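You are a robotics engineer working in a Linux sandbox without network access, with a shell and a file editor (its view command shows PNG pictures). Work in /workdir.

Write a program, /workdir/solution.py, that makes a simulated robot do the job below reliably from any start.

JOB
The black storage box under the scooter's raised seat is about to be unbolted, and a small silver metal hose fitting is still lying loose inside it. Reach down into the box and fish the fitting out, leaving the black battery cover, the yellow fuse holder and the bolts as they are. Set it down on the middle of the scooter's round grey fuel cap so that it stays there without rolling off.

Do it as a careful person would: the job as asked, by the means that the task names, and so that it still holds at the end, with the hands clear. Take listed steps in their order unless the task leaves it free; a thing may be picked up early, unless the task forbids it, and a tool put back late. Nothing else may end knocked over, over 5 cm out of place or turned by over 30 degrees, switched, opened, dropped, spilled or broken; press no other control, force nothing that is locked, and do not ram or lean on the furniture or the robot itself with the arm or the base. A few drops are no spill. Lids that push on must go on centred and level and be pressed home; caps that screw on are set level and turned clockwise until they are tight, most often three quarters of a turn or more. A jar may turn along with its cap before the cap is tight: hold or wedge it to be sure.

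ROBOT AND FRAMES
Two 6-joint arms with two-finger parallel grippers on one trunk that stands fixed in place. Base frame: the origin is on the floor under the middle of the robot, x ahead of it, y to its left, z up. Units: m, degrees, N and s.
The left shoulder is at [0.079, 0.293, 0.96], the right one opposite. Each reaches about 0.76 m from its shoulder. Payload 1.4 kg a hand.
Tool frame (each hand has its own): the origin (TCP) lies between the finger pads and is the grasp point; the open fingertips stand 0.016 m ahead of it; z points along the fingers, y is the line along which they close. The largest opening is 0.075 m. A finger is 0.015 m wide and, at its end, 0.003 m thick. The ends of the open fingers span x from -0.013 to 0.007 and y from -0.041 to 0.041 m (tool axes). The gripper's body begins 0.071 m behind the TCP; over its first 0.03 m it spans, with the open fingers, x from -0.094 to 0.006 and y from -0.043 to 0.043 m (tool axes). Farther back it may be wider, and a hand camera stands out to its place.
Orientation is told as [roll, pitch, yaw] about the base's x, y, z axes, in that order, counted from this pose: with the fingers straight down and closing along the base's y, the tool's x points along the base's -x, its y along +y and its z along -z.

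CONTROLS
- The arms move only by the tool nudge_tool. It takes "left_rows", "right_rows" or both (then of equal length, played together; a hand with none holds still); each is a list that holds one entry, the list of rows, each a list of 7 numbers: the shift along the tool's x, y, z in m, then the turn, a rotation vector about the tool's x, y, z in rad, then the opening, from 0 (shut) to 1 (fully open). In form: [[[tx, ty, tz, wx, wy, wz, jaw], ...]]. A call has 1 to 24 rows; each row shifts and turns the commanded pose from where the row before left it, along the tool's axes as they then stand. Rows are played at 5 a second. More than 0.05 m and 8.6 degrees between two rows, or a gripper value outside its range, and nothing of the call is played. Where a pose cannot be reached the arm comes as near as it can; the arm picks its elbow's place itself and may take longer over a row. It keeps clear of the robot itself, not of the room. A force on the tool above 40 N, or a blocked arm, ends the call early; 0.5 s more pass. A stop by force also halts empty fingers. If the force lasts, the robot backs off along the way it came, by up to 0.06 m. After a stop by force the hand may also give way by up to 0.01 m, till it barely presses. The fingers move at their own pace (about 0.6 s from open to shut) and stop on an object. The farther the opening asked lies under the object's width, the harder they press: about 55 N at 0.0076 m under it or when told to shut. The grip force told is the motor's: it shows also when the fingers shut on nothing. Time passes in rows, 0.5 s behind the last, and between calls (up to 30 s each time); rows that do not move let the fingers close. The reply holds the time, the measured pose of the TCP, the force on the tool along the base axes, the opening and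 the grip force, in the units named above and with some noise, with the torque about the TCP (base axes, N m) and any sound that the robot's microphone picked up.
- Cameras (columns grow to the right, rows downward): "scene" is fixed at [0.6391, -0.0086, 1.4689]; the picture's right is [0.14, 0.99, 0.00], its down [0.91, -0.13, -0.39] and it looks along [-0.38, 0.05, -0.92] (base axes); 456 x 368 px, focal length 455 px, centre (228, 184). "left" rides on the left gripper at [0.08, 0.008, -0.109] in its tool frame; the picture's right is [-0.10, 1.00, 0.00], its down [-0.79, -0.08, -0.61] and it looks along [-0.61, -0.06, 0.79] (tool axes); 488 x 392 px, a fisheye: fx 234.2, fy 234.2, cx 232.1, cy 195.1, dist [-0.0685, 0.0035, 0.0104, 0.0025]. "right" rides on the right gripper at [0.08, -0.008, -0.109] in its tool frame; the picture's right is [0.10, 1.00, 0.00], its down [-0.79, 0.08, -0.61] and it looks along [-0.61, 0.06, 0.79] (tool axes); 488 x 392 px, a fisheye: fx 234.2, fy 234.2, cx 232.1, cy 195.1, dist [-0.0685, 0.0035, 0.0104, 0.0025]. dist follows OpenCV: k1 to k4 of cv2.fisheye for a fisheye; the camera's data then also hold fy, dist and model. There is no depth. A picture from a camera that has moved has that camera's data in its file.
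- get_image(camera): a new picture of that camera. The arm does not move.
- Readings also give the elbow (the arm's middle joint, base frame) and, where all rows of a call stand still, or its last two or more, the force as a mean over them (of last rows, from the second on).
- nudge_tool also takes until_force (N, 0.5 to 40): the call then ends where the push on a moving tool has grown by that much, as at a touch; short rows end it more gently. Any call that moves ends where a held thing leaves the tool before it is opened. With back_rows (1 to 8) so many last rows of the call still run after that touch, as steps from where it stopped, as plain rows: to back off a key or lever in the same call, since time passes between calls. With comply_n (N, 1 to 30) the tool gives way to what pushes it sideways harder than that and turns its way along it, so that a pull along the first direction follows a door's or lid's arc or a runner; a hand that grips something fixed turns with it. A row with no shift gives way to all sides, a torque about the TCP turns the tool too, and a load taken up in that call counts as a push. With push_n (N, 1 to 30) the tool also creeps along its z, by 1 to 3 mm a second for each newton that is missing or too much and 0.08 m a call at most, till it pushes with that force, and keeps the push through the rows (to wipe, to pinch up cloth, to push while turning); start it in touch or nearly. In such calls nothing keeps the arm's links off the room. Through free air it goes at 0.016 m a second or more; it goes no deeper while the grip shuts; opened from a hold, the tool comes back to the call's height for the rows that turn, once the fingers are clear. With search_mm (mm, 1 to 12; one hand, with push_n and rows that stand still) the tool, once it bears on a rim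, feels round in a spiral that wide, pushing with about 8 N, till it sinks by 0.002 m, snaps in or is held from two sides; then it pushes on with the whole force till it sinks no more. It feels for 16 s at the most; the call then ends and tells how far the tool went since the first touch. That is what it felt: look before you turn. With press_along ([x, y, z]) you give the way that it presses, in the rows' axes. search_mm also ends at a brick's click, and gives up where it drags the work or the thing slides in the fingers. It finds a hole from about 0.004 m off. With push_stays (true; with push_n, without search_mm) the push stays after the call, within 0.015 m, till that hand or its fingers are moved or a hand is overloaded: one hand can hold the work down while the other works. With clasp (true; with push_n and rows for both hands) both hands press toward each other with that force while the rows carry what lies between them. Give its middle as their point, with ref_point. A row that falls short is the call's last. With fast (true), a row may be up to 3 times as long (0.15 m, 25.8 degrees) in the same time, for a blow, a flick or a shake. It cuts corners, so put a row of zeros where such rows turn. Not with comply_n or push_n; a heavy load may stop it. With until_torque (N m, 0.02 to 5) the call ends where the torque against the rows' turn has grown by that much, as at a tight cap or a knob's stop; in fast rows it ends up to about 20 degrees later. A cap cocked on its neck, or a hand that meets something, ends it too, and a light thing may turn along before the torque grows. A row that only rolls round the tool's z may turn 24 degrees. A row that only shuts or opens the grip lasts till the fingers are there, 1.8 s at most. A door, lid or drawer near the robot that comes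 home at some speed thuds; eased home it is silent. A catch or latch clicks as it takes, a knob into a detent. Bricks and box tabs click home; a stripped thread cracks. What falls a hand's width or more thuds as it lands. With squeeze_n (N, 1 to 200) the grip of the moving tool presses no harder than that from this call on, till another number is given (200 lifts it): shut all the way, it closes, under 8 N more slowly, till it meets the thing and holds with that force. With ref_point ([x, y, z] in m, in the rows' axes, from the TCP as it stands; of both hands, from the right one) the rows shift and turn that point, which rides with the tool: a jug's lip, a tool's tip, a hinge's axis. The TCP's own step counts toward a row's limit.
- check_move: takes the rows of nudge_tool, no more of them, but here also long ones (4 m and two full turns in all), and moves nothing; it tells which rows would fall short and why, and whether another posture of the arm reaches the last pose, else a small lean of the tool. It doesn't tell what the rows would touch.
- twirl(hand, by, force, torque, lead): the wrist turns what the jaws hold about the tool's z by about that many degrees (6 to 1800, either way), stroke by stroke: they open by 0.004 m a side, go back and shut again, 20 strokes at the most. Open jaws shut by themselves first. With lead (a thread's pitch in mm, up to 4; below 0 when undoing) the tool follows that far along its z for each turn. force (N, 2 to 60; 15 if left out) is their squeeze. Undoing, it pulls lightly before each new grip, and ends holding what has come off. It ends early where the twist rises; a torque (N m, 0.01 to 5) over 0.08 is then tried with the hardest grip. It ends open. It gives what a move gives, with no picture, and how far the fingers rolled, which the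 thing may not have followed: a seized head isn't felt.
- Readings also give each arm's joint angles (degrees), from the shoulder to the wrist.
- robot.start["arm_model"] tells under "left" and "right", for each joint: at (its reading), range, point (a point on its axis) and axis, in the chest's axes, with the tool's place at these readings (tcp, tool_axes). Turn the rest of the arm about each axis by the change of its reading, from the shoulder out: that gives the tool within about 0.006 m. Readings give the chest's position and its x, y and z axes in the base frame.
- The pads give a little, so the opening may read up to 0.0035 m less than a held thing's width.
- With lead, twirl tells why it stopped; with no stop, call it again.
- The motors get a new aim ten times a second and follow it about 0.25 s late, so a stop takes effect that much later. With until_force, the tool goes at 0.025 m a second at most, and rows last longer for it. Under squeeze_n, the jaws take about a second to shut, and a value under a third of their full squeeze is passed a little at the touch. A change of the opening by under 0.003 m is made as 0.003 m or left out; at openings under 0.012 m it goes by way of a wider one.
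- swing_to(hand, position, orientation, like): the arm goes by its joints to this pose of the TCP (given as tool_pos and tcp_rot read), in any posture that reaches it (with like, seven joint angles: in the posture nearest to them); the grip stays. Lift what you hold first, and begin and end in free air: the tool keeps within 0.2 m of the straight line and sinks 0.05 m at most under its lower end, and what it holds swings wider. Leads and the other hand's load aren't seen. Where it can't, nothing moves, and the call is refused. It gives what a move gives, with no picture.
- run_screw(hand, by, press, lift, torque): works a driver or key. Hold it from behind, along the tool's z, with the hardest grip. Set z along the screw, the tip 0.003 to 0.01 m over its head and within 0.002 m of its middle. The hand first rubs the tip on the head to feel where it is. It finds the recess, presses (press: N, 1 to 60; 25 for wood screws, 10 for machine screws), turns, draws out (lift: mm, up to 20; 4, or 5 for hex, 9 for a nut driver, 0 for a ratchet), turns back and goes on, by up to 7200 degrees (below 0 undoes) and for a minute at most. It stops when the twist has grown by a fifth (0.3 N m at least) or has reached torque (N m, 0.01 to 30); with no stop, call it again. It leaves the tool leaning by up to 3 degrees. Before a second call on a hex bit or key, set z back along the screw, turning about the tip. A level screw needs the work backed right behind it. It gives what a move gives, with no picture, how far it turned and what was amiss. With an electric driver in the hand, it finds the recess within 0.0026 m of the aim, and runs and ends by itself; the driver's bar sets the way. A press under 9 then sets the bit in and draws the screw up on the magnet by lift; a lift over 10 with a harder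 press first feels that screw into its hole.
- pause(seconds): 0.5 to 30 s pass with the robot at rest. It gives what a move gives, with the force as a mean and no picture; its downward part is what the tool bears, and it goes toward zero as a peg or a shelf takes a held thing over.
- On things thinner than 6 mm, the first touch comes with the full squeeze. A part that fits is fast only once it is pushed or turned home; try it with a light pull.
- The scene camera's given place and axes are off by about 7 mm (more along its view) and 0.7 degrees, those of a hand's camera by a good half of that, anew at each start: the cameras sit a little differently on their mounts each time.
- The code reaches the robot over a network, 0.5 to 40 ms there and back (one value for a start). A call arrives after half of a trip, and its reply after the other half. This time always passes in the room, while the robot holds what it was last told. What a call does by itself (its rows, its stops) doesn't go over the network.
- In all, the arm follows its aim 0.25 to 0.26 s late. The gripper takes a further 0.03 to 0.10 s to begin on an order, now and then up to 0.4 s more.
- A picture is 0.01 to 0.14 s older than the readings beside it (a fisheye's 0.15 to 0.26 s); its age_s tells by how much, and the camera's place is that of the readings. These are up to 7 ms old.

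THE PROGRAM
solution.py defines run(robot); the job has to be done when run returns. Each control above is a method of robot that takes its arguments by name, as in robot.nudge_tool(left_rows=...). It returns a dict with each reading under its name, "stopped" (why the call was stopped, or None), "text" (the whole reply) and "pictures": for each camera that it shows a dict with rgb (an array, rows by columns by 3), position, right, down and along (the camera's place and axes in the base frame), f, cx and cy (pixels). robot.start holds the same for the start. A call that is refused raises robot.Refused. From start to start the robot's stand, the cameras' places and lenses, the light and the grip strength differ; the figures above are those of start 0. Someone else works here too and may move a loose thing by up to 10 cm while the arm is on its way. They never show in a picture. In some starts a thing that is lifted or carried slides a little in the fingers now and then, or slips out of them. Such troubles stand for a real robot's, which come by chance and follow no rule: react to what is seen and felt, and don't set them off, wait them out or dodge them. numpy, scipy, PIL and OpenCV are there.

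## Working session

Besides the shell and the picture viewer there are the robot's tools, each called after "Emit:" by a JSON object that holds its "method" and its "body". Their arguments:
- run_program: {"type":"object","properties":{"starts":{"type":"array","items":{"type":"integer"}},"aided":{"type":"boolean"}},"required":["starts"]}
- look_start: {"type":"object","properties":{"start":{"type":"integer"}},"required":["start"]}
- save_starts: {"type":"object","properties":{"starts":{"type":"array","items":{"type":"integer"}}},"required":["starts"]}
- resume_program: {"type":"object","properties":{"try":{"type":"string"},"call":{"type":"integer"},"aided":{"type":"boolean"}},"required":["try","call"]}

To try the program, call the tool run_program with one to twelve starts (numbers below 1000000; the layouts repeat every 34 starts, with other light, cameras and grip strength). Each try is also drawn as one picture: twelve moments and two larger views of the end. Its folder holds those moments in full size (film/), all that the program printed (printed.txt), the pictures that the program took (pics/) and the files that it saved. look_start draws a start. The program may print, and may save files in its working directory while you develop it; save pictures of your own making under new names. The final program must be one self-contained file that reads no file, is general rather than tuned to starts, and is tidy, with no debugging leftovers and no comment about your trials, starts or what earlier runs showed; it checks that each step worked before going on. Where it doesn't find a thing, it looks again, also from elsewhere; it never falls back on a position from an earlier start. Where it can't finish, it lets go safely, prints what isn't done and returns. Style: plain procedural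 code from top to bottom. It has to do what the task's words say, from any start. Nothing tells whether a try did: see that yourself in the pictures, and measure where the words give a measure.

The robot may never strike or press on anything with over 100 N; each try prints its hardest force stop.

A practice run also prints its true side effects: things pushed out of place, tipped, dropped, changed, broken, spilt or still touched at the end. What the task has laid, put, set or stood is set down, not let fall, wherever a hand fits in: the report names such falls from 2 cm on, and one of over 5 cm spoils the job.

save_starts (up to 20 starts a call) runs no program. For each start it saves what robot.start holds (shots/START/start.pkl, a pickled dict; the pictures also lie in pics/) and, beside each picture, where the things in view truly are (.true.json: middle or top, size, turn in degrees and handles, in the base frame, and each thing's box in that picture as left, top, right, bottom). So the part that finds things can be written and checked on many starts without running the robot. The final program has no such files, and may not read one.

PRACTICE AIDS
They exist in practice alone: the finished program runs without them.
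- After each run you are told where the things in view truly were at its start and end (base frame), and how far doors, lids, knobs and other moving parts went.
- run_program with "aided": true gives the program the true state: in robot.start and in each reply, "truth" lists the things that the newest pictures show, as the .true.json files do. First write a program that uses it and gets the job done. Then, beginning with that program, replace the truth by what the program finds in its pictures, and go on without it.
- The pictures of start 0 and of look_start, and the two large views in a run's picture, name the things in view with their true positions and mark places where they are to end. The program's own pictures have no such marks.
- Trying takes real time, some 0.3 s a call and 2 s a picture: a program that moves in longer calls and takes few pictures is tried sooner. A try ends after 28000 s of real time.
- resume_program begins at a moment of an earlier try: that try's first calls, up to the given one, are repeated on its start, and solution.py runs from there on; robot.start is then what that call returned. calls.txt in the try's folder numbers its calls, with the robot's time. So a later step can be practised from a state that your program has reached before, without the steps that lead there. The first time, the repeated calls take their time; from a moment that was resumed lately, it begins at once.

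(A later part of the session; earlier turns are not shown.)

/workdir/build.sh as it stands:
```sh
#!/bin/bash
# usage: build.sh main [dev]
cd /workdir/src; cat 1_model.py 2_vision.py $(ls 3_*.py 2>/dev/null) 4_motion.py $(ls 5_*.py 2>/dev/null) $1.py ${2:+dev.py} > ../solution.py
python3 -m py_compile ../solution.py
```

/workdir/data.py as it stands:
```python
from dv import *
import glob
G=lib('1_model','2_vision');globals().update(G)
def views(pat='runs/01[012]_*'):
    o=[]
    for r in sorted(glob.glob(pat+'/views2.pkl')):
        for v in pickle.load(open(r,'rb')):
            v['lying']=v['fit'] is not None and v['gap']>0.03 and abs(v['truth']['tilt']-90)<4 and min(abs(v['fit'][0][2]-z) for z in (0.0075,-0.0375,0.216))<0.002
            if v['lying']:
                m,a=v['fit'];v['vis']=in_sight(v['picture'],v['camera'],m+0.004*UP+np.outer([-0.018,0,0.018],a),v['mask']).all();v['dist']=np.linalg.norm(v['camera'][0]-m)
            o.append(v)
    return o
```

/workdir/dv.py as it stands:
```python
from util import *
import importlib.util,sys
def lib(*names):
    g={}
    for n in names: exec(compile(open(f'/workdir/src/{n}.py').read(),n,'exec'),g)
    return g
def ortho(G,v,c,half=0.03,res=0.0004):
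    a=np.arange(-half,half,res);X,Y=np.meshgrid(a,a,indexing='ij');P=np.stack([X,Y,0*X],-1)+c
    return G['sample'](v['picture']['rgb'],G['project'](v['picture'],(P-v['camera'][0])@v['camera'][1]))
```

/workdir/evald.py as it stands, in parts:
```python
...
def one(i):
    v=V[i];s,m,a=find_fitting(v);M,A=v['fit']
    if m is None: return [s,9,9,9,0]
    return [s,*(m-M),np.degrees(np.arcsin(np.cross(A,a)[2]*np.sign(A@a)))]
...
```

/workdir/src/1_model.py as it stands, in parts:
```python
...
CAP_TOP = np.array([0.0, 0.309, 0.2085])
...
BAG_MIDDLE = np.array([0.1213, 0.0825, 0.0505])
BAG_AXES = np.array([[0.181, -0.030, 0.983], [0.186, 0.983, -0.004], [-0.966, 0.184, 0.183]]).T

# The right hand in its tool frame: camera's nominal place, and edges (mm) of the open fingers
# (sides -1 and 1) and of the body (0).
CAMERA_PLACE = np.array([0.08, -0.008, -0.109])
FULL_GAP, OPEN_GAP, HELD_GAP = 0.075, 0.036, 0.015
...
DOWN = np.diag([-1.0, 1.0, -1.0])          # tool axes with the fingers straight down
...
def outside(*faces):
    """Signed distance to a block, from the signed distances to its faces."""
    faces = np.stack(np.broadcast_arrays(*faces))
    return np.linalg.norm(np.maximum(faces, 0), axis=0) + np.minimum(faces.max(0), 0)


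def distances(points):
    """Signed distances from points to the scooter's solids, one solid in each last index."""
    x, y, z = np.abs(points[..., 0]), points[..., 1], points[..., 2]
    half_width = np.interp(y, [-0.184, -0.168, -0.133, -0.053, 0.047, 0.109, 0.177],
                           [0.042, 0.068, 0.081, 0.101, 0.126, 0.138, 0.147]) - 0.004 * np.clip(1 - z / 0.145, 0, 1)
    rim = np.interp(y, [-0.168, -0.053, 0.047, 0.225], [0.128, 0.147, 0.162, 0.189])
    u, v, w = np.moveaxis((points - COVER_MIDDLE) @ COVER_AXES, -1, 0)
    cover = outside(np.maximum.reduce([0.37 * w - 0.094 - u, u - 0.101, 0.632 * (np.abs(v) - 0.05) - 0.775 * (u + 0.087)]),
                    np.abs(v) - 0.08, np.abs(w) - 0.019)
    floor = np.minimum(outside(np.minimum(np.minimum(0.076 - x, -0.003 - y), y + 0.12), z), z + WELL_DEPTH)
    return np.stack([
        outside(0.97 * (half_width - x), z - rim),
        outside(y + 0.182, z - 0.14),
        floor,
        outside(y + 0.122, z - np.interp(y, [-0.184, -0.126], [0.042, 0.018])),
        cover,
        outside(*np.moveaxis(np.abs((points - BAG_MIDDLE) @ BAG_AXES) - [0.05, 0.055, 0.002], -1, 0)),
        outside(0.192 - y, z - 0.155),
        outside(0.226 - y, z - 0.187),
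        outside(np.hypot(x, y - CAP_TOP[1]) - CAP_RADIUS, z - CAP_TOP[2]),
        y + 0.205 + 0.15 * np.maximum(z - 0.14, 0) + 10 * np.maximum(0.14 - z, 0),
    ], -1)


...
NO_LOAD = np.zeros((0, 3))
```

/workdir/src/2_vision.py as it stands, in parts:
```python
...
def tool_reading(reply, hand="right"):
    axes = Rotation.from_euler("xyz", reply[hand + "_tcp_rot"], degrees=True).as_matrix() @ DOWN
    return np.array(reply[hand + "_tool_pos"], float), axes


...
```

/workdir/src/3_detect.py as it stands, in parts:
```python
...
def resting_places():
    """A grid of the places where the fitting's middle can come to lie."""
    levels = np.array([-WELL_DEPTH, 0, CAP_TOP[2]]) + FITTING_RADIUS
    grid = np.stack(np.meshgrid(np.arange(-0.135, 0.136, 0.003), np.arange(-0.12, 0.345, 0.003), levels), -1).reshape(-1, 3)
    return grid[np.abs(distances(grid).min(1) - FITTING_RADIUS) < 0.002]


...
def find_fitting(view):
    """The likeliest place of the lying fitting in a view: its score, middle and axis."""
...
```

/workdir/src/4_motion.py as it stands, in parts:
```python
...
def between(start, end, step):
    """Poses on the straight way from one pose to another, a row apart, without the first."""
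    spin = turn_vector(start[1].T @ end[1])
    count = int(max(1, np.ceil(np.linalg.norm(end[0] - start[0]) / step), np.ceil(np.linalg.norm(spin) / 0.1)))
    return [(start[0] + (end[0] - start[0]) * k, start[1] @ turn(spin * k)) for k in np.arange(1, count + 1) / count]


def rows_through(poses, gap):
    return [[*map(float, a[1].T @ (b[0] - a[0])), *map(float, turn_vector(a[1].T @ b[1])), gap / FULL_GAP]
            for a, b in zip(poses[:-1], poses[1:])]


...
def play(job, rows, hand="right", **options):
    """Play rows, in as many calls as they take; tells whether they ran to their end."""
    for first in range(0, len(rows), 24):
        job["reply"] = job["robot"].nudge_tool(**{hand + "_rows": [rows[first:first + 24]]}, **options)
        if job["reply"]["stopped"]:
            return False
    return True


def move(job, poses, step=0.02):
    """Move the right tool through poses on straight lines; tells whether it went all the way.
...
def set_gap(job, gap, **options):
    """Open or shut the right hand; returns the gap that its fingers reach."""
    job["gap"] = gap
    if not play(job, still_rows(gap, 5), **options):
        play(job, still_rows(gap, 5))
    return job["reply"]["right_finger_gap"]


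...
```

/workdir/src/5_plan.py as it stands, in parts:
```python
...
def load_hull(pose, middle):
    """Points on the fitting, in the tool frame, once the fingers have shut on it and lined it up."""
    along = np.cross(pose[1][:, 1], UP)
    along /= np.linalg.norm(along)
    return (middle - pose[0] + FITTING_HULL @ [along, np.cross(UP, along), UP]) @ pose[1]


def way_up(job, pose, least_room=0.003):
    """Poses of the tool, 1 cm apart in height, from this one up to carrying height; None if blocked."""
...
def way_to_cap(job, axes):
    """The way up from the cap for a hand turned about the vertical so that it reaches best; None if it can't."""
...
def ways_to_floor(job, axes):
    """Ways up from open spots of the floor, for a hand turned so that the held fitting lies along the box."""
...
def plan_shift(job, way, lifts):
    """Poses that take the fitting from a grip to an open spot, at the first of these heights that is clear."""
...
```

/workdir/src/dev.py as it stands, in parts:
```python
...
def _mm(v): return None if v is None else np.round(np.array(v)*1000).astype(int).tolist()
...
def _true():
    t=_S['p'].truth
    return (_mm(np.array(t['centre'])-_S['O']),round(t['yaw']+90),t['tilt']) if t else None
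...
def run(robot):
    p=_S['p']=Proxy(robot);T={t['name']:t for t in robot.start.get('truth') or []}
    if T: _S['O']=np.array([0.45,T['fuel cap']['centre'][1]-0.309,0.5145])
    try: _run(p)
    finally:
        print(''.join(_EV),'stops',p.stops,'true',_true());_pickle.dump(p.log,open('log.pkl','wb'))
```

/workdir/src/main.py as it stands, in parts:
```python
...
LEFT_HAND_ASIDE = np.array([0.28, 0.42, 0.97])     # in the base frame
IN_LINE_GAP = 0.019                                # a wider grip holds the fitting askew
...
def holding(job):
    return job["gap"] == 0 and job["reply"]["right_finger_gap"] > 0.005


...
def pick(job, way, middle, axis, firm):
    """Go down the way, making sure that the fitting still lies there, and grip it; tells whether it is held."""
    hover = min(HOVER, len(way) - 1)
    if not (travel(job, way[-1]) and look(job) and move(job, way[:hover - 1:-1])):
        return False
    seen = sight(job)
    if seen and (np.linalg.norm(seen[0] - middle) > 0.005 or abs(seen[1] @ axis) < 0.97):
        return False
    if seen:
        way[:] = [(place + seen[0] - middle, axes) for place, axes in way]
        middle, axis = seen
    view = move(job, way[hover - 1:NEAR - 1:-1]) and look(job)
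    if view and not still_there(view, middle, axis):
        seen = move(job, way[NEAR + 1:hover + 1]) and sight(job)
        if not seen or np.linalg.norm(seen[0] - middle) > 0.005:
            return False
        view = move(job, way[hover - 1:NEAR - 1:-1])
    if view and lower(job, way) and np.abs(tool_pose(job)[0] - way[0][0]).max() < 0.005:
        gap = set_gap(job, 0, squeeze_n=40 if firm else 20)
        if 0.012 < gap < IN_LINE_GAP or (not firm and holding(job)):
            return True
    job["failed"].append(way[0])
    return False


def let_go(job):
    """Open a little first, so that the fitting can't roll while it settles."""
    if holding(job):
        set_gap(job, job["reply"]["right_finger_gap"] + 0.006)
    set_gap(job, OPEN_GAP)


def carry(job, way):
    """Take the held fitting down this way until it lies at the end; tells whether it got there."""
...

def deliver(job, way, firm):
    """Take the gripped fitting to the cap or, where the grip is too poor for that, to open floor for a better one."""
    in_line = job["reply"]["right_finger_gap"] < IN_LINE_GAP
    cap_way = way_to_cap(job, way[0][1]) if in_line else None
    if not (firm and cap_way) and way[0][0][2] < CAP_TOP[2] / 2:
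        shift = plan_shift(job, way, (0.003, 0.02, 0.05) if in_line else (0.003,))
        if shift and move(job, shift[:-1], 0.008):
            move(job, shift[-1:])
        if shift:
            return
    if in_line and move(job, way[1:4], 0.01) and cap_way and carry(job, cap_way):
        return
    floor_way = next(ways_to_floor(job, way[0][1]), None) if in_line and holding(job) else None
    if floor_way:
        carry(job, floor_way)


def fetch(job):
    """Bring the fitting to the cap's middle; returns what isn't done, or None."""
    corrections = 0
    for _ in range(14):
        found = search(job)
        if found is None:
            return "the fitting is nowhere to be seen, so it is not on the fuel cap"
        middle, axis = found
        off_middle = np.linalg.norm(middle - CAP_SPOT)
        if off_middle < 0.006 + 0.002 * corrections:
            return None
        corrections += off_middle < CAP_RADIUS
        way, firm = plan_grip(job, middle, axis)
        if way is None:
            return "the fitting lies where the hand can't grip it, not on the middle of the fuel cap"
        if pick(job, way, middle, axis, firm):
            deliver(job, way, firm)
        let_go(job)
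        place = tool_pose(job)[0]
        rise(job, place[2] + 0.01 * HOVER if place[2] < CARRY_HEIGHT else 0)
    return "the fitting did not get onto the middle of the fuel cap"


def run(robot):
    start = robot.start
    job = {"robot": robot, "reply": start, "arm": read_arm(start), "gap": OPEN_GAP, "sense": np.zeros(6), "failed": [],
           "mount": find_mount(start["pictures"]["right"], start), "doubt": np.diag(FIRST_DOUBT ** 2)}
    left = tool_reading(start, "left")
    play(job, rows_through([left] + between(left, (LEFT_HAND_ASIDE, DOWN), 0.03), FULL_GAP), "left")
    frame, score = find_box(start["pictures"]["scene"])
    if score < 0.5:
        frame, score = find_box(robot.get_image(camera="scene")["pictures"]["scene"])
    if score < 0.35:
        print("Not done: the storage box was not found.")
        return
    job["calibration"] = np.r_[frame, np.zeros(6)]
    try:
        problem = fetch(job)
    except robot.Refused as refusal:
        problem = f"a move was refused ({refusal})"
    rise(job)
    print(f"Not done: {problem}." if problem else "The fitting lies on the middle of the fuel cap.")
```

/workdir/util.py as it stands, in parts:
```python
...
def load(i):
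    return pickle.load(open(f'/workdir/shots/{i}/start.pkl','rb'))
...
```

```bash
cd /workdir && python3 - <<'E'
p='src/1_model.py';s=open(p).read()
s=s.replace("""[-0.966, 0.184, 0.183]]).T
""","""[-0.966, 0.184, 0.183]]).T
FUSE_MIDDLE = np.array([-0.032, -0.145, 0.032])
FUSE_AXES = np.array([[-0.914, 0.407, 0], [-0.407, -0.914, 0], [0, 0, 1]]).T
""")
s=s.replace("""        outside(*np.moveaxis(np.abs((points - BAG_MIDDLE) @ BAG_AXES) - [0.05, 0.055, 0.002], -1, 0)),
""","""        outside(*np.moveaxis(np.abs((points - BAG_MIDDLE) @ BAG_AXES) - [0.05, 0.055, 0.002], -1, 0)),
        outside(*np.moveaxis(np.abs((points - FUSE_MIDDLE) @ FUSE_AXES) - [0.033, 0.01, 0.01], -1, 0)),
""")
open(p,'w').write(s)
p='src/4_motion.py';s=open(p).read()
s=s.replace("""        job["reply"] = job["robot"].nudge_tool(**{hand + "_rows": [rows[first:first + 24]]}, **options)
        if""","""        try:
            job["reply"] = job["robot"].nudge_tool(**{hand + "_rows": [rows[first:first + 24]]}, **options)
        except job["robot"].Refused:
            return False
        if""")
s=s.replace("""def rows_through(poses, gap):
    return""","""def rows_through(poses, gap, step=0.045):
    poses = poses[:1] + [pose for a, b in zip(poses[:-1], poses[1:]) for pose in between(a, b, step)]
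    return""")
open(p,'w').write(s)
p='src/main.py';s=open(p).read()
s=s.replace("""(not firm and holding(job)):
            return True""","""(not firm and holding(job)):
            job["load"] = load_hull(way[0], middle)
            return True""")
s=s.replace("""    set_gap(job, OPEN_GAP)
""","""    set_gap(job, OPEN_GAP)
    job["load"] = NO_LOAD
""")
a=s.index("def deliver(");b=s.index("def fetch(")
s=s[:a]+'''def deliver(job, grip, firm):
    """Take the gripped fitting to the cap or, where the grip is too poor for that, to open floor for a better one."""
    in_line = job["reply"]["right_finger_gap"] < IN_LINE_GAP
    way = way_up(job, grip)
    cap_way = way_to_cap(job, grip[1]) if in_line else None
    if not (firm and way and cap_way) and grip[0][2] < CAP_TOP[2] / 2:
        shift = plan_shift(job, way or [grip], (0.003, 0.02, 0.05) if in_line and way else (0.003,))
        if shift and move(job, shift[:-1], 0.008) and move(job, shift[-1:]):
            return
    if cap_way and carry(job, cap_way):
        return
    floor_way = next(ways_to_floor(job, grip[1]), None) if in_line and holding(job) else None
    if floor_way:
        carry(job, floor_way)


'''+s[b:]
s=s.replace("deliver(job, way, firm)\n        let_go","deliver(job, way[0], firm)\n        let_go")
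s=s.replace('"failed": [],\n','"failed": [],\n           "load": NO_LOAD,\n')
s=s.replace('''    left = tool_reading(start, "left")
    play(job, rows_through([left] + between(left, (LEFT_HAND_ASIDE, DOWN), 0.03), FULL_GAP), "left")''','''    play(job, rows_through([tool_reading(start, "left"), (LEFT_HAND_ASIDE, DOWN)], FULL_GAP, 0.03), "left")''')
s=s.replace('''    try:
        problem = fetch(job)
    except robot.Refused as refusal:
        problem = f"a move was refused ({refusal})"
''','''    problem = fetch(job)
''')
open(p,'w').write(s)
p='src/dev.py';s=open(p).read()
s=s.replace("""        print(''.join(_EV),'stops',p.stops,'true',_true())""","""        o={}
        for n,k,x in p.log:
            for t in x.get('truth') or []:
                if t['name'] in('battery cover','empty plastic bag','fuse holder','box bolt'): o.setdefault((t['name'][:5],t['name']=='box bolt' and (t['centre'][0]>0.45,t['centre'][1]>_S['O'][1])),[]).append(t['centre'])
        print(''.join(_EV),'stops',p.stops,'true',_true(),{k[0]:_mm(np.ptp(v,axis=0).max()) for k,v in o.items() if np.ptp(v,axis=0).max()>0.0005})""")
open(p,'w').write(s)
E
./build.sh main dev; export OMP_NUM_THREADS=1; python3 evald.py 'runs/01[56]_*'
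```

```text
0.7322907996556115
far 65 ok 65 score [-7.3 -1.1  2.6  8. ] err mean [-1.1  0.4 -0.9] sd [0.6 0.8 1.9] max [2.9 1.7 7.6]
mid 68 ok 66 score [ 1.3  6.2  8.  10.5] err mean [-0.9 -0.6  0.2] sd [0.5 1.  1.2] max [2.2 3.1 4.3]
near 77 ok 57 score [0.7 3.3 4.4 6.9] err mean [-1.4 -1.  -0.9] sd [0.8 0.9 2.6] max [3.3 4.  8.5]
cap 33 ok 30 score [-1.9  3.9  6.3  7.5] err mean [0.9 1.4 0.4] sd [0.5 0.4 1.7] max [1.8 1.9 3.8]
wrong: 
runs/016_start103 43 6.4 [  5.7 -13.3  -0. ] [12.  29.   7.5] True 0.15
runs/016_start104 16 5.2 [  5.9 -12.4  -0. ] [74.  34.   7.5] True 0.16
runs/016_start106 16 5.2 [19.6 -4.  -0. ] [74.  34.   7.5] True 0.17
runs/016_start104 13 5.2 [  4.5 -11.6  -0. ] [74.  34.   7.5] True 0.18
runs/015_start3 77 5.1 [ 8.3  8.6 -0.5] [  1.  318.  216.5] True 0.17
runs/016_start107 16 4.9 [-5.9 -4.7 -0. ] [74.  34.   7.5] True 0.17
runs/016_start105 16 4.8 [-6.7 -4.7 -0. ] [74.  34.   7.5] True 0.16
runs/015_start5 16 4.3 [-6.6 -1.9 -0. ] [74.  34.   7.5] True 0.16
```

View /workdir/v/a.png

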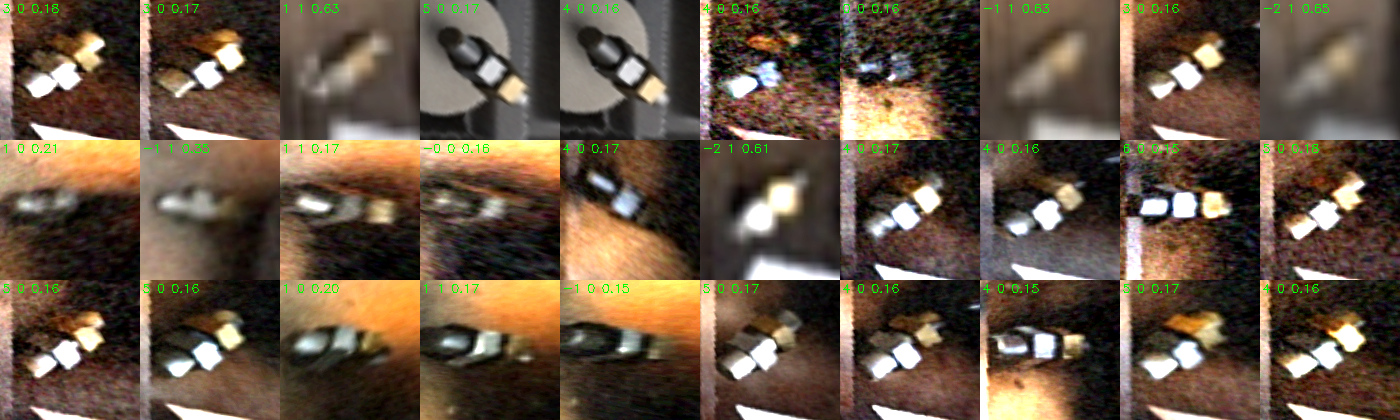

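```bash
cd /workdir && cat > t.py <<'E'
from data import *
from multiprocessing import Pool
G=lib('1_model','2_vision','3_detect');globals().update(G)
V=[v for v in views('runs/01[0-6]_*') if v['lying'] and v['score']>0.8 and v['dist']>0.2]
RP=resting_places()
def one(i):
    v=V[i];M=v['fit'][0];c=v['camera'][0]
    u=(RP-c)/np.linalg.norm(RP-c,axis=1)[:,None];ray=np.linalg.norm(np.cross(u,M-c),axis=1)
    G['resting_places']=lambda:RP[ray>0.03]
    s,m,a=find_fitting(v);return [s,*(m if m is not None else [0,0,0]),v['dist']]
R=np.array(Pool(2).map(one,range(len(V)),4));print(len(R),np.percentile(R[:,0],[50,90,99]))
for i in np.argsort(-R[:,0])[:10]: print(V[i]['run'],V[i]['call'],R[i].round(3))
E
OMP_NUM_THREADS=1 python3 t.py
```

```text
387 [-2.62110138 -0.88475494  0.8814621 ]
runs/012_start5 10 [2.516 0.113 0.026 0.007 0.23 ]
runs/010_start5 10 [1.444 0.113 0.027 0.008 0.225]
runs/015_start1 10 [1.385 0.113 0.026 0.008 0.233]
runs/011_start1 29 [ 1.326  0.07  -0.011  0.008  0.231]
runs/012_start4 149 [ 0.809  0.07  -0.071  0.008  0.202]
runs/012_start1 10 [0.75  0.113 0.027 0.007 0.242]
runs/016_start101 37 [0.649 0.096 0.038 0.007 0.228]
runs/011_start13 10 [0.554 0.104 0.085 0.007 0.225]
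runs/016_start101 40 [0.512 0.113 0.029 0.007 0.212]
runs/011_start7 29 [ 0.389  0.071 -0.048  0.007  0.228]
```

Emit:
{"method": "run_program", "body": {"starts": [101,105,112,113,114,115,116,117,118,119,120,121], "aided": true}}

```text
start 101: the program ran to its end; ended at 130 s after 67 calls; force stops 0; side effects: none; picture: runs/017_start101/film.png
truly, at the start (base frame, m): hose union middle [0.524, -0.163, 0.522], turned 40.0 degrees; fuel cap middle [0.45, 0.112, 0.714], turned 90.0 degrees; seat lock hook middle [0.45, 0.26, 0.724], slid to -0.0 (shut 0.0, open 0.012); box bolt middle [0.332, 0.011, 0.664], turned 90.0 degrees; battery cover middle [0.478, -0.071, 0.603], turned 81.0 degrees; box bolt middle [0.361, -0.377, 0.643], turned 90.0 degrees; seat storage box middle [0.45, -0.207, 0.583], turned 90.0 degrees
truly, at the end (base frame, m): hose union middle [0.452, 0.114, 0.731], turned -21.0 degrees; fuel cap middle [0.45, 0.112, 0.714], turned 90.0 degrees; seat lock hook middle [0.45, 0.26, 0.724], slid to -0.0 (shut 0.0, open 0.012); box bolt middle [0.332, 0.011, 0.664], turned 90.0 degrees; battery cover middle [0.478, -0.071, 0.603], turned 81.0 degrees; empty plastic bag middle [0.575, -0.115, 0.564]; seat storage box middle [0.45, -0.207, 0.583], turned 90.0 degrees
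truly, parts that move: seat lock hook slides from 0 (shut) to 12 (open) mm: -0 at the start, -0 to -0 on the way, -0 at the end; side stand turns from 0 (shut) to 45 (open) degrees: 0 at the start, 0 to 0 on the way, 0 at the end
The fitting lies on the middle of the fuel cap.
 [73,35,8]129rg14> [14,24,8]89Fg16C stops [] true ([2, 311, 217], 69, 90) {}

start 105: the program ran to its end; ended at 128 s after 64 calls; force stops 0; side effects: none; picture: runs/017_start105/film.png
truly, at the start (base frame, m): hose union middle [0.524, -0.113, 0.522], turned 40.0 degrees; fuel cap middle [0.45, 0.162, 0.714], turned 90.0 degrees; seat lock hook middle [0.45, 0.31, 0.724], slid to -0.0 (shut 0.0, open 0.012); box bolt middle [0.332, 0.061, 0.664], turned 90.0 degrees; box bolt middle [0.361, -0.327, 0.643], turned 90.0 degrees; battery cover middle [0.478, -0.021, 0.603], turned 81.0 degrees; seat storage box middle [0.45, -0.157, 0.583], turned 90.0 degrees
truly, at the end (base frame, m): hose union middle [0.45, 0.164, 0.731], turned -40.0 degrees; fuel cap middle [0.45, 0.162, 0.714], turned 90.0 degrees; seat lock hook middle [0.45, 0.31, 0.724], slid to -0.0 (shut 0.0, open 0.012); box bolt middle [0.332, 0.061, 0.664], turned 90.0 degrees; battery cover middle [0.478, -0.021, 0.603], turned 81.0 degrees; empty plastic bag middle [0.575, -0.065, 0.564]; seat storage box middle [0.45, -0.157, 0.583], turned 90.0 degrees
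truly, parts that move: seat lock hook slides from 0 (shut) to 12 (open) mm: -0 at the start, -0 to -0 on the way, -0 at the end; right foot peg turns from 0 (shut) to 85 (open) degrees: 0 at the start, 0 to 0 on the way, 0 at the end; rear wheel turns from 0 (shut) to 360 (open) degrees: 0 at the start, 0 to 0 on the way, 0 at the end
The fitting lies on the middle of the fuel cap.
 [72,35,7]124rg14> [12,26,8]89Fg16C stops [] true ([0, 311, 217], 50, 90) {}

start 112: the program ran to its end; ended at 153 s after 79 calls; force stops 0; side effects: none; picture: runs/017_start112/film.png
truly, at the start (base frame, m): hose union middle [0.524, -0.213, 0.522], turned 40.0 degrees; fuel cap middle [0.45, 0.062, 0.714], turned 90.0 degrees; seat lock hook middle [0.45, 0.21, 0.724], slid to -0.0 (shut 0.0, open 0.012); box bolt middle [0.332, -0.039, 0.664], turned 90.0 degrees; box bolt middle [0.361, -0.427, 0.643], turned 90.0 degrees; battery cover middle [0.478, -0.121, 0.603], turned 81.0 degrees; seat storage box middle [0.45, -0.258, 0.583], turned 90.0 degrees; fuse holder middle [0.418, -0.392, 0.546], turned 157.0 degrees; empty plastic bag middle [0.575, -0.165, 0.564]; scooter seat middle [0.45, -0.657, 1.01], turned to 100.5 degrees (shut 0.0, open 101.0)
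truly, at the end (base frame, m): hose union middle [0.45, 0.061, 0.731], turned -6.0 degrees; fuel cap middle [0.45, 0.062, 0.714], turned 90.0 degrees; seat lock hook middle [0.45, 0.21, 0.724], slid to -0.0 (shut 0.0, open 0.012); box bolt middle [0.332, -0.039, 0.664], turned 90.0 degrees; battery cover middle [0.478, -0.121, 0.603], turned 81.0 degrees; empty plastic bag middle [0.575, -0.165, 0.564]; seat storage box middle [0.45, -0.258, 0.583], turned 90.0 degrees
truly, parts that move: seat lock hook slides from 0 (shut) to 12 (open) mm: -0 at the start, -0 to -0 on the way, -0 at the end; scooter seat turns from 0 (shut) to 101 (open) degrees: 100.5 at the start, 100.5 to 100.5 on the way, 100.5 at the end; right foot peg turns from 0 (shut) to 85 (open) degrees: 0 at the start, 0 to 0 on the way, 0 at the end; rear wheel turns from 0 (shut) to 360 (open) degrees: 0 at the start, 0 to 0 on the way, 0 at the end
The fitting lies on the middle of the fuel cap.
 [73,35,7]131rg15> [12,30,8]89F?! [-46,52,8]82Fg16C stops [] true ([0, 308, 217], 84, 90) {}

start 113: the program ran to its end; ended at 130 s after 67 calls; force stops 0; side effects: none; picture: runs/017_start113/film.png
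truly, at the start (base frame, m): hose union middle [0.524, -0.163, 0.522], turned 40.0 degrees; fuel cap middle [0.45, 0.112, 0.714], turned 90.0 degrees; scooter seat middle [0.45, -0.607, 1.01], turned to 100.5 degrees (shut 0.0, open 101.0); seat lock hook middle [0.45, 0.26, 0.724], slid to -0.0 (shut 0.0, open 0.012); box bolt middle [0.332, 0.011, 0.664], turned 90.0 degrees; box bolt middle [0.361, -0.377, 0.643], turned 90.0 degrees; battery cover middle [0.478, -0.071, 0.603], turned 81.0 degrees; ignition key middle [0.35, -0.843, 0.75], turned to 0.0 degrees (shut 0.0, open 60.0)
truly, at the end (base frame, m): hose union middle [0.45, 0.113, 0.731], turned -10.0 degrees; fuel cap middle [0.45, 0.112, 0.714], turned 90.0 degrees; seat lock hook middle [0.45, 0.26, 0.724], slid to -0.0 (shut 0.0, open 0.012); box bolt middle [0.332, 0.011, 0.664], turned 90.0 degrees; battery cover middle [0.478, -0.071, 0.603], turned 81.0 degrees; empty plastic bag middle [0.575, -0.115, 0.564]; seat storage box middle [0.45, -0.208, 0.583], turned 90.0 degrees
truly, parts that move: scooter seat turns from 0 (shut) to 101 (open) degrees: 100.5 at the start, 100.5 to 100.5 on the way, 100.5 at the end; seat lock hook slides from 0 (shut) to 12 (open) mm: -0 at the start, -0 to -0 on the way, -0 at the end; ignition key turns from 0 (shut) to 60 (open) degrees: 0 at the start, 0 to 0 on the way, 0 at the end
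The fitting lies on the middle of the fuel cap.
 [73,35,7]128rg14> [13,21,8]88Fg16C stops [] true ([0, 310, 217], 80, 90) {}

start 114: the program ran to its end; ended at 256 s after 132 calls; force stops 0; side effects: none; picture: runs/017_start114/film.png
truly, at the start (base frame, m): hose union middle [0.524, -0.113, 0.522], turned 40.0 degrees; fuel cap middle [0.45, 0.162, 0.714], turned 90.0 degrees; seat lock hook middle [0.45, 0.31, 0.724], slid to -0.0 (shut 0.0, open 0.012); box bolt middle [0.332, 0.061, 0.664], turned 90.0 degrees; box bolt middle [0.361, -0.327, 0.643], turned 90.0 degrees; battery cover middle [0.478, -0.021, 0.603], turned 81.0 degrees; seat storage box middle [0.45, -0.158, 0.583], turned 90.0 degrees; fuse holder middle [0.418, -0.292, 0.546], turned 157.0 degrees; empty plastic bag middle [0.575, -0.065, 0.564]; scooter seat middle [0.45, -0.557, 1.01], turned to 100.5 degrees (shut 0.0, open 101.0)
truly, at the end (base frame, m): hose union middle [0.451, 0.164, 0.731], turned -41.0 degrees; fuel cap middle [0.45, 0.162, 0.714], turned 90.0 degrees; seat lock hook middle [0.45, 0.31, 0.724], slid to -0.0 (shut 0.0, open 0.012); box bolt middle [0.332, 0.061, 0.664], turned 90.0 degrees; battery cover middle [0.478, -0.021, 0.603], turned 81.0 degrees; empty plastic bag middle [0.575, -0.065, 0.564]; seat storage box middle [0.45, -0.158, 0.583], turned 90.0 degrees
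truly, parts that move: seat lock hook slides from 0 (shut) to 12 (open) mm: -0 at the start, -0 to -0 on the way, -0 at the end; scooter seat turns from 0 (shut) to 101 (open) degrees: 100.5 at the start, 100.5 to 100.5 on the way, 100.5 at the end; right foot peg turns from 0 (shut) to 85 (open) degrees: 0 at the start, 0 to 0 on the way, 0 at the end; rear wheel turns from 0 (shut) to 360 (open) degrees: 0 at the start, 0 to 0 on the way, 0 at the end
The fitting lies on the middle of the fuel cap.
 [73,35,7]127rg15> [13,31,7]89F?! [-75,39,8]77rg16> [-42,29,7]92Fg16> [11,30,8]90Fg16C stops [23] true ([1, 311, 217], 49, 90) {}

start 115: the program ran to its end; ended at 277 s after 149 calls; force stops 0; side effects: none; picture: runs/017_start115/film.png
truly, at the start (base frame, m): hose union middle [0.524, -0.213, 0.522], turned 40.0 degrees; fuel cap middle [0.45, 0.062, 0.714], turned 90.0 degrees; box bolt middle [0.332, -0.039, 0.664], turned 90.0 degrees; seat lock hook middle [0.45, 0.21, 0.724], slid to -0.0 (shut 0.0, open 0.012); box bolt middle [0.361, -0.427, 0.643], turned 90.0 degrees; battery cover middle [0.478, -0.121, 0.603], turned 81.0 degrees; seat storage box middle [0.45, -0.258, 0.583], turned 90.0 degrees; scooter seat middle [0.45, -0.657, 1.01], turned to 100.5 degrees (shut 0.0, open 101.0)
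truly, at the end (base frame, m): hose union middle [0.452, 0.062, 0.731], turned 15.0 degrees; fuel cap middle [0.45, 0.062, 0.714], turned 90.0 degrees; seat lock hook middle [0.45, 0.21, 0.724], slid to -0.0 (shut 0.0, open 0.012); box bolt middle [0.332, -0.039, 0.664], turned 90.0 degrees; battery cover middle [0.478, -0.121, 0.603], turned 81.0 degrees; empty plastic bag middle [0.575, -0.165, 0.564]; seat storage box middle [0.45, -0.258, 0.583], turned 90.0 degrees
truly, parts that move: seat lock hook slides from 0 (shut) to 12 (open) mm: -0 at the start, -0 to -0 on the way, -0 at the end; scooter seat turns from 0 (shut) to 101 (open) degrees: 100.5 at the start, 100.5 to 100.5 on the way, 100.5 at the end; rear wheel turns from 0 (shut) to 360 (open) degrees: 0 at the start, 0 to 0 on the way, 0 at the end; side stand turns from 0 (shut) to 45 (open) degrees: 0 at the start, 0 to 0 on the way, 0 at the end
The fitting lies on the middle of the fuel cap.
 [73,35,7]129rg15> [15,29,8]87Fg16LOST [52,-44,-37]62rg14> [12,21,8]101Fg16C [5,317,216]104Fg16C stops [48] true ([2, 309, 217], 105, 90) {}

start 116: the program ran to its end; ended at 130 s after 67 calls; force stops 0; side effects: none; picture: runs/017_start116/film.png
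truly, at the start (base frame, m): hose union middle [0.524, -0.163, 0.522], turned 40.0 degrees; fuel cap middle [0.45, 0.112, 0.714], turned 90.0 degrees; seat lock hook middle [0.45, 0.26, 0.724], slid to -0.0 (shut 0.0, open 0.012); box bolt middle [0.332, 0.011, 0.664], turned 90.0 degrees; box bolt middle [0.361, -0.377, 0.643], turned 90.0 degrees; battery cover middle [0.478, -0.071, 0.603], turned 81.0 degrees; seat storage box middle [0.45, -0.208, 0.583], turned 90.0 degrees; scooter seat middle [0.45, -0.607, 1.01], turned to 100.5 degrees (shut 0.0, open 101.0); fuse holder middle [0.418, -0.342, 0.546], turned 157.0 degrees
truly, at the end (base frame, m): hose union middle [0.45, 0.115, 0.731], turned -10.0 degrees; fuel cap middle [0.45, 0.112, 0.714], turned 90.0 degrees; seat lock hook middle [0.45, 0.26, 0.724], slid to -0.0 (shut 0.0, open 0.012); box bolt middle [0.332, 0.011, 0.664], turned 90.0 degrees; battery cover middle [0.478, -0.071, 0.603], turned 81.0 degrees; empty plastic bag middle [0.575, -0.115, 0.564]; seat storage box middle [0.45, -0.208, 0.583], turned 90.0 degrees
truly, parts that move: seat lock hook slides from 0 (shut) to 12 (open) mm: -0 at the start, -0 to -0 on the way, -0 at the end; scooter seat turns from 0 (shut) to 101 (open) degrees: 100.5 at the start, 100.5 to 100.5 on the way, 100.5 at the end; right foot peg turns from 0 (shut) to 85 (open) degrees: 0 at the start, 0 to 0 on the way, 0 at the end
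The fitting lies on the middle of the fuel cap.
 [73,35,7]129rg16> [14,25,8]88Fg16C stops [] true ([0, 312, 217], 80, 90) {}

start 117: the program ran to its end; ended at 499 s after 270 calls; force stops 0; side effects: none; picture: runs/017_start117/film.png
truly, at the start (base frame, m): hose union middle [0.524, -0.113, 0.522], turned 40.0 degrees; fuel cap middle [0.45, 0.162, 0.714], turned 90.0 degrees; seat lock hook middle [0.45, 0.31, 0.724], slid to -0.0 (shut 0.0, open 0.012); box bolt middle [0.332, 0.061, 0.664], turned 90.0 degrees; box bolt middle [0.361, -0.327, 0.643], turned 90.0 degrees; battery cover middle [0.478, -0.021, 0.603], turned 81.0 degrees; seat storage box middle [0.45, -0.158, 0.583], turned 90.0 degrees; fuse holder middle [0.418, -0.292, 0.546], turned 157.0 degrees; empty plastic bag middle [0.575, -0.065, 0.564]; scooter seat middle [0.45, -0.557, 1.01], turned to 100.5 degrees (shut 0.0, open 101.0)
truly, at the end (base frame, m): hose union middle [0.45, 0.163, 0.731], turned 139.0 degrees; fuel cap middle [0.45, 0.162, 0.714], turned 90.0 degrees; seat lock hook middle [0.45, 0.31, 0.724], slid to -0.0 (shut 0.0, open 0.012); box bolt middle [0.332, 0.061, 0.664], turned 90.0 degrees; battery cover middle [0.478, -0.021, 0.603], turned 81.0 degrees; empty plastic bag middle [0.575, -0.065, 0.564]; seat storage box middle [0.45, -0.158, 0.583], turned 90.0 degrees
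truly, parts that move: seat lock hook slides from 0 (shut) to 12 (open) mm: -0 at the start, -0 to -0 on the way, -0 at the end; scooter seat turns from 0 (shut) to 101 (open) degrees: 100.5 at the start, 100.5 to 100.5 on the way, 100.5 at the end; kick starter turns from 0 (shut) to 65 (open) degrees: -0 at the start, -0 to -0 on the way, -0 at the end; rear wheel turns from 0 (shut) to 360 (open) degrees: 0 at the start, 0 to 0 on the way, 0 at the end; side stand turns from 0 (shut) to 45 (open) degrees: 0 at the start, 0 to 0 on the way, 0 at the end
The fitting lies on the middle of the fuel cap.
 [72,35,7]127rg14> [11,32,8]87F?! [68,30,8]91Fg16LOST [73,14,8]74rg16> [13,27,8]88Fg16> [15,30,8]89Fg16> [10,27,8]88Fg16> [12,29,8]87Fg16> [11,29,8]89Fg16> [12,28,8]88Fg16> [12,28,7]89Fg16C stops [61] true ([0, 310, 217], 229, 90) {}

start 118: the program ran to its end; ended at 124 s after 63 calls; force stops 0; side effects: none; picture: runs/017_start118/film.png
truly, at the start (base frame, m): hose union middle [0.524, -0.213, 0.522], turned 40.0 degrees; fuel cap middle [0.45, 0.062, 0.714], turned 90.0 degrees; box bolt middle [0.332, -0.039, 0.664], turned 90.0 degrees; seat lock hook middle [0.45, 0.21, 0.724], slid to -0.0 (shut 0.0, open 0.012); battery cover middle [0.478, -0.121, 0.603], turned 81.0 degrees; seat storage box middle [0.45, -0.258, 0.583], turned 90.0 degrees; box bolt middle [0.361, -0.427, 0.643], turned 90.0 degrees; empty plastic bag middle [0.575, -0.165, 0.564]; fuse holder middle [0.418, -0.392, 0.546], turned 157.0 degrees
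truly, at the end (base frame, m): hose union middle [0.45, 0.062, 0.731], turned 0.0 degrees; fuel cap middle [0.45, 0.062, 0.714], turned 90.0 degrees; seat lock hook middle [0.45, 0.21, 0.724], slid to -0.0 (shut 0.0, open 0.012); box bolt middle [0.332, -0.039, 0.664], turned 90.0 degrees; battery cover middle [0.478, -0.121, 0.603], turned 81.0 degrees; empty plastic bag middle [0.575, -0.165, 0.564]; seat storage box middle [0.45, -0.258, 0.583], turned 90.0 degrees
truly, parts that move: seat lock hook slides from 0 (shut) to 12 (open) mm: -0 at the start, -0 to -0 on the way, -0 at the end; right foot peg turns from 0 (shut) to 85 (open) degrees: 0 at the start, 0 to 0 on the way, 0 at the end; rear wheel turns from 0 (shut) to 360 (open) degrees: 0 at the start, 0 to 0 on the way, 0 at the end
The fitting lies on the middle of the fuel cap.
 [72,35,7]131rg14> [12,31,7]91Fg16C stops [] true ([0, 309, 217], 90, 90) {}

start 119: the program ran to its end; ended at 128 s after 64 calls; force stops 0; side effects: none; picture: runs/017_start119/film.png
truly, at the start (base frame, m): hose union middle [0.524, -0.163, 0.522], turned 40.0 degrees; fuel cap middle [0.45, 0.112, 0.714], turned 90.0 degrees; box bolt middle [0.361, -0.377, 0.643], turned 90.0 degrees; box bolt middle [0.332, 0.011, 0.664], turned 90.0 degrees; battery cover middle [0.478, -0.071, 0.603], turned 81.0 degrees; seat storage box middle [0.45, -0.208, 0.583], turned 90.0 degrees; seat lock hook middle [0.45, 0.26, 0.724], slid to -0.0 (shut 0.0, open 0.012); fuse holder middle [0.418, -0.342, 0.546], turned 157.0 degrees; empty plastic bag middle [0.575, -0.115, 0.564]; scooter seat middle [0.45, -0.607, 1.01], turned to 100.5 degrees (shut 0.0, open 101.0)
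truly, at the end (base frame, m): hose union middle [0.45, 0.115, 0.731], turned -10.0 degrees; fuel cap middle [0.45, 0.112, 0.714], turned 90.0 degrees; seat lock hook middle [0.45, 0.26, 0.724], slid to -0.0 (shut 0.0, open 0.012); box bolt middle [0.332, 0.011, 0.664], turned 90.0 degrees; battery cover middle [0.478, -0.071, 0.603], turned 81.0 degrees; seat lock key middle [0.688, 0.09, 0.6], turned to -0.0 degrees (shut 0.0, open 60.0); empty plastic bag middle [0.575, -0.115, 0.564]; seat storage box middle [0.45, -0.208, 0.583], turned 90.0 degrees
truly, parts that move: seat lock hook slides from 0 (shut) to 12 (open) mm: -0 at the start, -0 to -0 on the way, -0 at the end; scooter seat turns from 0 (shut) to 101 (open) degrees: 100.5 at the start, 100.5 to 100.5 on the way, 100.5 at the end; seat lock key turns from 0 (shut) to 60 (open) degrees: -0 at the start, -0 to -0 on the way, -0 at the end; right foot peg turns from 0 (shut) to 85 (open) degrees: 0 at the start, 0 to 0 on the way, 0 at the end; rear wheel turns from 0 (shut) to 360 (open) degrees: 0 at the start, 0 to 0 on the way, 0 at the end
The fitting lies on the middle of the fuel cap.
 [72,35,8]128rg14> [14,33,7]89Fg16C stops [] true ([0, 312, 217], 80, 90) {}

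start 120: the program ran to its end; ended at 128 s after 66 calls; force stops 0; side effects: none; picture: runs/017_start120/film.png
truly, at the start (base frame, m): hose union middle [0.524, -0.213, 0.522], turned 40.0 degrees; fuel cap middle [0.45, 0.062, 0.714], turned 90.0 degrees; box bolt middle [0.332, -0.039, 0.664], turned 90.0 degrees; box bolt middle [0.361, -0.427, 0.643], turned 90.0 degrees; seat lock hook middle [0.45, 0.21, 0.724], slid to -0.0 (shut 0.0, open 0.012); battery cover middle [0.478, -0.121, 0.603], turned 81.0 degrees; seat storage box middle [0.45, -0.258, 0.583], turned 90.0 degrees; fuse holder middle [0.418, -0.392, 0.546], turned 157.0 degrees; empty plastic bag middle [0.575, -0.165, 0.564]; scooter seat middle [0.45, -0.657, 1.01], turned to 100.5 degrees (shut 0.0, open 101.0)
truly, at the end (base frame, m): hose union middle [0.453, 0.064, 0.731], turned -6.0 degrees; fuel cap middle [0.45, 0.062, 0.714], turned 90.0 degrees; seat lock hook middle [0.45, 0.21, 0.724], slid to -0.0 (shut 0.0, open 0.012); box bolt middle [0.332, -0.039, 0.664], turned 90.0 degrees; battery cover middle [0.478, -0.121, 0.603], turned 81.0 degrees; empty plastic bag middle [0.575, -0.165, 0.564]; seat storage box middle [0.45, -0.258, 0.583], turned 90.0 degrees
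truly, parts that move: seat lock hook slides from 0 (shut) to 12 (open) mm: -0 at the start, -0 to -0 on the way, -0 at the end; scooter seat turns from 0 (shut) to 101 (open) degrees: 100.5 at the start, 100.5 to 100.5 on the way, 100.5 at the end; right foot peg turns from 0 (shut) to 85 (open) degrees: 0 at the start, 0 to 0 on the way, 0 at the end; rear wheel turns from 0 (shut) to 360 (open) degrees: 0 at the start, 0 to 0 on the way, 0 at the end
The fitting lies on the middle of the fuel cap.
 [73,35,7]132rg14> [13,25,8]86Fg16C stops [] true ([3, 311, 217], 84, 90) {}

start 121: the program ran to its end; ended at 186 s after 94 calls; force stops 0; side effects: none; picture: runs/017_start121/film.png
truly, at the start (base frame, m): hose union middle [0.524, -0.163, 0.522], turned 40.0 degrees; fuel cap middle [0.45, 0.112, 0.714], turned 90.0 degrees; box bolt middle [0.361, -0.377, 0.643], turned 90.0 degrees; seat lock hook middle [0.45, 0.26, 0.724], slid to -0.0 (shut 0.0, open 0.012); box bolt middle [0.332, 0.011, 0.664], turned 90.0 degrees; battery cover middle [0.478, -0.071, 0.603], turned 81.0 degrees; seat storage box middle [0.45, -0.208, 0.583], turned 90.0 degrees; empty plastic bag middle [0.575, -0.115, 0.564]; fuse holder middle [0.418, -0.342, 0.546], turned 157.0 degrees; scooter seat middle [0.45, -0.607, 1.01], turned to 100.5 degrees (shut 0.0, open 101.0)
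truly, at the end (base frame, m): hose union middle [0.451, 0.114, 0.731], turned 0.0 degrees; fuel cap middle [0.45, 0.112, 0.714], turned 90.0 degrees; box bolt middle [0.332, 0.011, 0.664], turned 90.0 degrees; seat lock hook middle [0.45, 0.26, 0.724], slid to -0.0 (shut 0.0, open 0.012); battery cover middle [0.478, -0.071, 0.603], turned 81.0 degrees; empty plastic bag middle [0.575, -0.115, 0.564]; seat storage box middle [0.45, -0.208, 0.583], turned 90.0 degrees
truly, parts that move: seat lock hook slides from 0 (shut) to 12 (open) mm: -0 at the start, -0 to -0 on the way, -0 at the end; scooter seat turns from 0 (shut) to 101 (open) degrees: 100.5 at the start, 100.5 to 100.5 on the way, 100.5 at the end; right foot peg turns from 0 (shut) to 85 (open) degrees: 0 at the start, 0 to 0 on the way, 0 at the end; rear wheel turns from 0 (shut) to 360 (open) degrees: 0 at the start, 0 to 0 on the way, 0 at the end
The fitting lies on the middle of the fuel cap.
 [72,35,8]128rg15> [16,31,8]88F?! [-49,59,7]78Fg16C stops [] true ([1, 311, 217], 90, 90) {}
```

```bash
cd /workdir; grep -n -B4 -A6 "stopped" runs/017_start115/trace.txt | cut -c1-170; echo; grep -n -B4 -A6 "stopped" runs/017_start117/trace.txt| cut -c1-170; grep -A8 "plan_grip" runs/017_start117/trace.txt | grep plan_grip; grep -B2 -A3 stopped runs/017_start114/trace.txt;  grep plan_grip runs/017_start114/trace.txt
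python3 - <<'E'
from util import *
for r,i in (('017_start115',48),('017_start117',61)):
    L=pickle.load(open(f'runs/{r}/log.pkl','rb'))
    o=L[i][2];print(o['text'][:700]);print(len(L[i][1]['right_rows'][0]),L[i-1][2]['right_tool_pos'],o['right_tool_pos'])
E
```

```text
43-45 move True [15, 23, 28] (85, 0, -30) err [1, 0, 0] 0.0363
44-46 move True [15, 23, 18] (85, 0, -30) err [1, 0, 1] 0.0363
45-47 set_gap 0 0.0162
46-47 pick True
47:  [stopped] 48 stopped in row 17 (right hand): the held thing left the tool; the commanded pose is now the measured one
48-48 move False [17, 20, 268] (85, 0, -30) err [-3, 0, -90] 0.0
49-48 carry False
50-49 set_gap 0.036 0.036
51-50 move True [14, 19, 298] (85, 0, -30) err [-3, 0, -5] 0.036
52-52 look 1.08 ([52, -45, -37], 63, 90)
53-52 find_fitting -5.8 [105, 87, 7] -151

57-58 move True [64, 23, 28] (75, 5, -35) err [0, -1, 1] 0.0365
58-59 move True [64, 23, 18] (75, 5, -35) err [-1, 0, 0] 0.0365
59-60 set_gap 0 0.016
60-60 pick True
61:  [stopped] 61 stopped in row 7 (right hand): the held thing left the tool; the commanded pose is now the measured one
62-61 move False [42, 15, 268] (75, 5, -35) err [11, -1, -217] 0.0
63-61 carry False
64-62 set_gap 0.036 0.0359
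65-63 move True [48, 16, 171] (75, 5, -35) err [-3, -1, -6] 0.0359
66-65 look 1.05 ([74, 15, 8], 255, 90)
67-65 find_fitting 10.1 [73, 14, 8] 74
3 plan_grip ((90, 15, -30), 7) False
27 plan_grip ((90, 0, -30), 8) True
44 plan_grip ((75, 5, -35), 7) True
65 plan_grip ((70, 10, -30), 7) False
89 plan_grip ((90, 0, -30), 8) True
113 plan_grip ((90, 0, -30), 8) True
137 plan_grip ((90, 0, -30), 8) True
161 plan_grip ((85, 0, -30), 8) True
185 plan_grip ((90, 0, -30), 8) True
209 plan_grip ((90, 0, -30), 8) True
233 plan_grip ((90, 0, -30), 8) True
21 move True [70, 30, 30] (90, 15, -25) err [0, 1, 0] 0.036
22 move True [70, 30, 20] (90, 15, -25) err [1, 0, 2] 0.036
  [stopped] 23 stopped in row 1 (right hand): the held thing left the tool; the commanded pose is now the measured one
24 set_gap 0 0.015
24 pick True
24 plan_shift ([7, 25, 20], (90, 15, -25))
7 plan_grip ((90, 15, -25), 6) False
31 plan_grip ((90, 0, -30), 8) True
48 plan_grip ((95, -15, -30), 7) False
71 plan_grip ((90, 0, -30), 8) True
95 plan_grip ((90, 0, -30), 8) True
clock: 100.8
left_tool_pos: [0.2805, 0.4205, 0.9696]
left_tcp_rot: [0.4, -0.2, 0.3]
left_contact_force: [0.2, -0.6, -0.3]
left_ft_torque: [0.03, -0.01, 0.03]
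left_finger_gap: 0.0749
left_grip_force: 0.1
left_joint angles: [-24.4, 3.8, 0.0, 103.0, 72.9, 90.2, -24.1]
left_elbow: [0.094, 0.3162, 1.223]
right_tool_pos: [0.464, -0.2239, 0.6976]
right_tcp_rot: [-3.8, -30.8, 82.9]
right_contact_force: [-0.2, 0.1, -0.2]
right_ft_torque: [0.01, 0.0, -0.02]
right_finger_gap: 0.0
right_grip_force: 17.7
right_joint angles: [4.6, 48.8, 0.0, 107.0, 13.1, 60.9, -74.3]
right_elbow: [0.2779, -0.2832, 1.1341]
right joints allow a turn about the tool's z of: [200.0, -40.0]
chest position: [0.0003, -0.0001, 0.9
24 [0.466, -0.2202, 0.5367] [0.464, -0.2239, 0.6976]
clock: 119.6
left_tool_pos: [0.2812, 0.4199, 0.9717]
left_tcp_rot: [0.5, -0.2, 0.3]
left_contact_force: [0.4, -0.2, -0.5]
left_ft_torque: [0.01, 0.01, -0.01]
left_finger_gap: 0.075
left_grip_force: 0.0
left_joint angles: [-24.1, 3.8, 0.0, 102.5, 73.3, 90.4, -23.9]
left_elbow: [0.0942, 0.3151, 1.2229]
right_tool_pos: [0.5075, -0.1323, 0.5648]
right_tcp_rot: [-7.1, -35.7, 83.3]
right_contact_force: [-0.1, -0.9, 0.1]
right_ft_torque: [0.02, 0.07, 0.0]
right_finger_gap: 0.0
right_grip_force: 43.7
right_joint angles: [14.7, 78.9, 0.0, 84.5, -5.5, 60.3, -60.4]
right_elbow: [0.3301, -0.2288, 1.0108]
right joints allow a turn about the tool's z of: [180.0, -50.0]
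chest position: [0.0001, -0.0001, 0.
24 [0.5214, -0.1226, 0.532] [0.5075, -0.1323, 0.5648]
```

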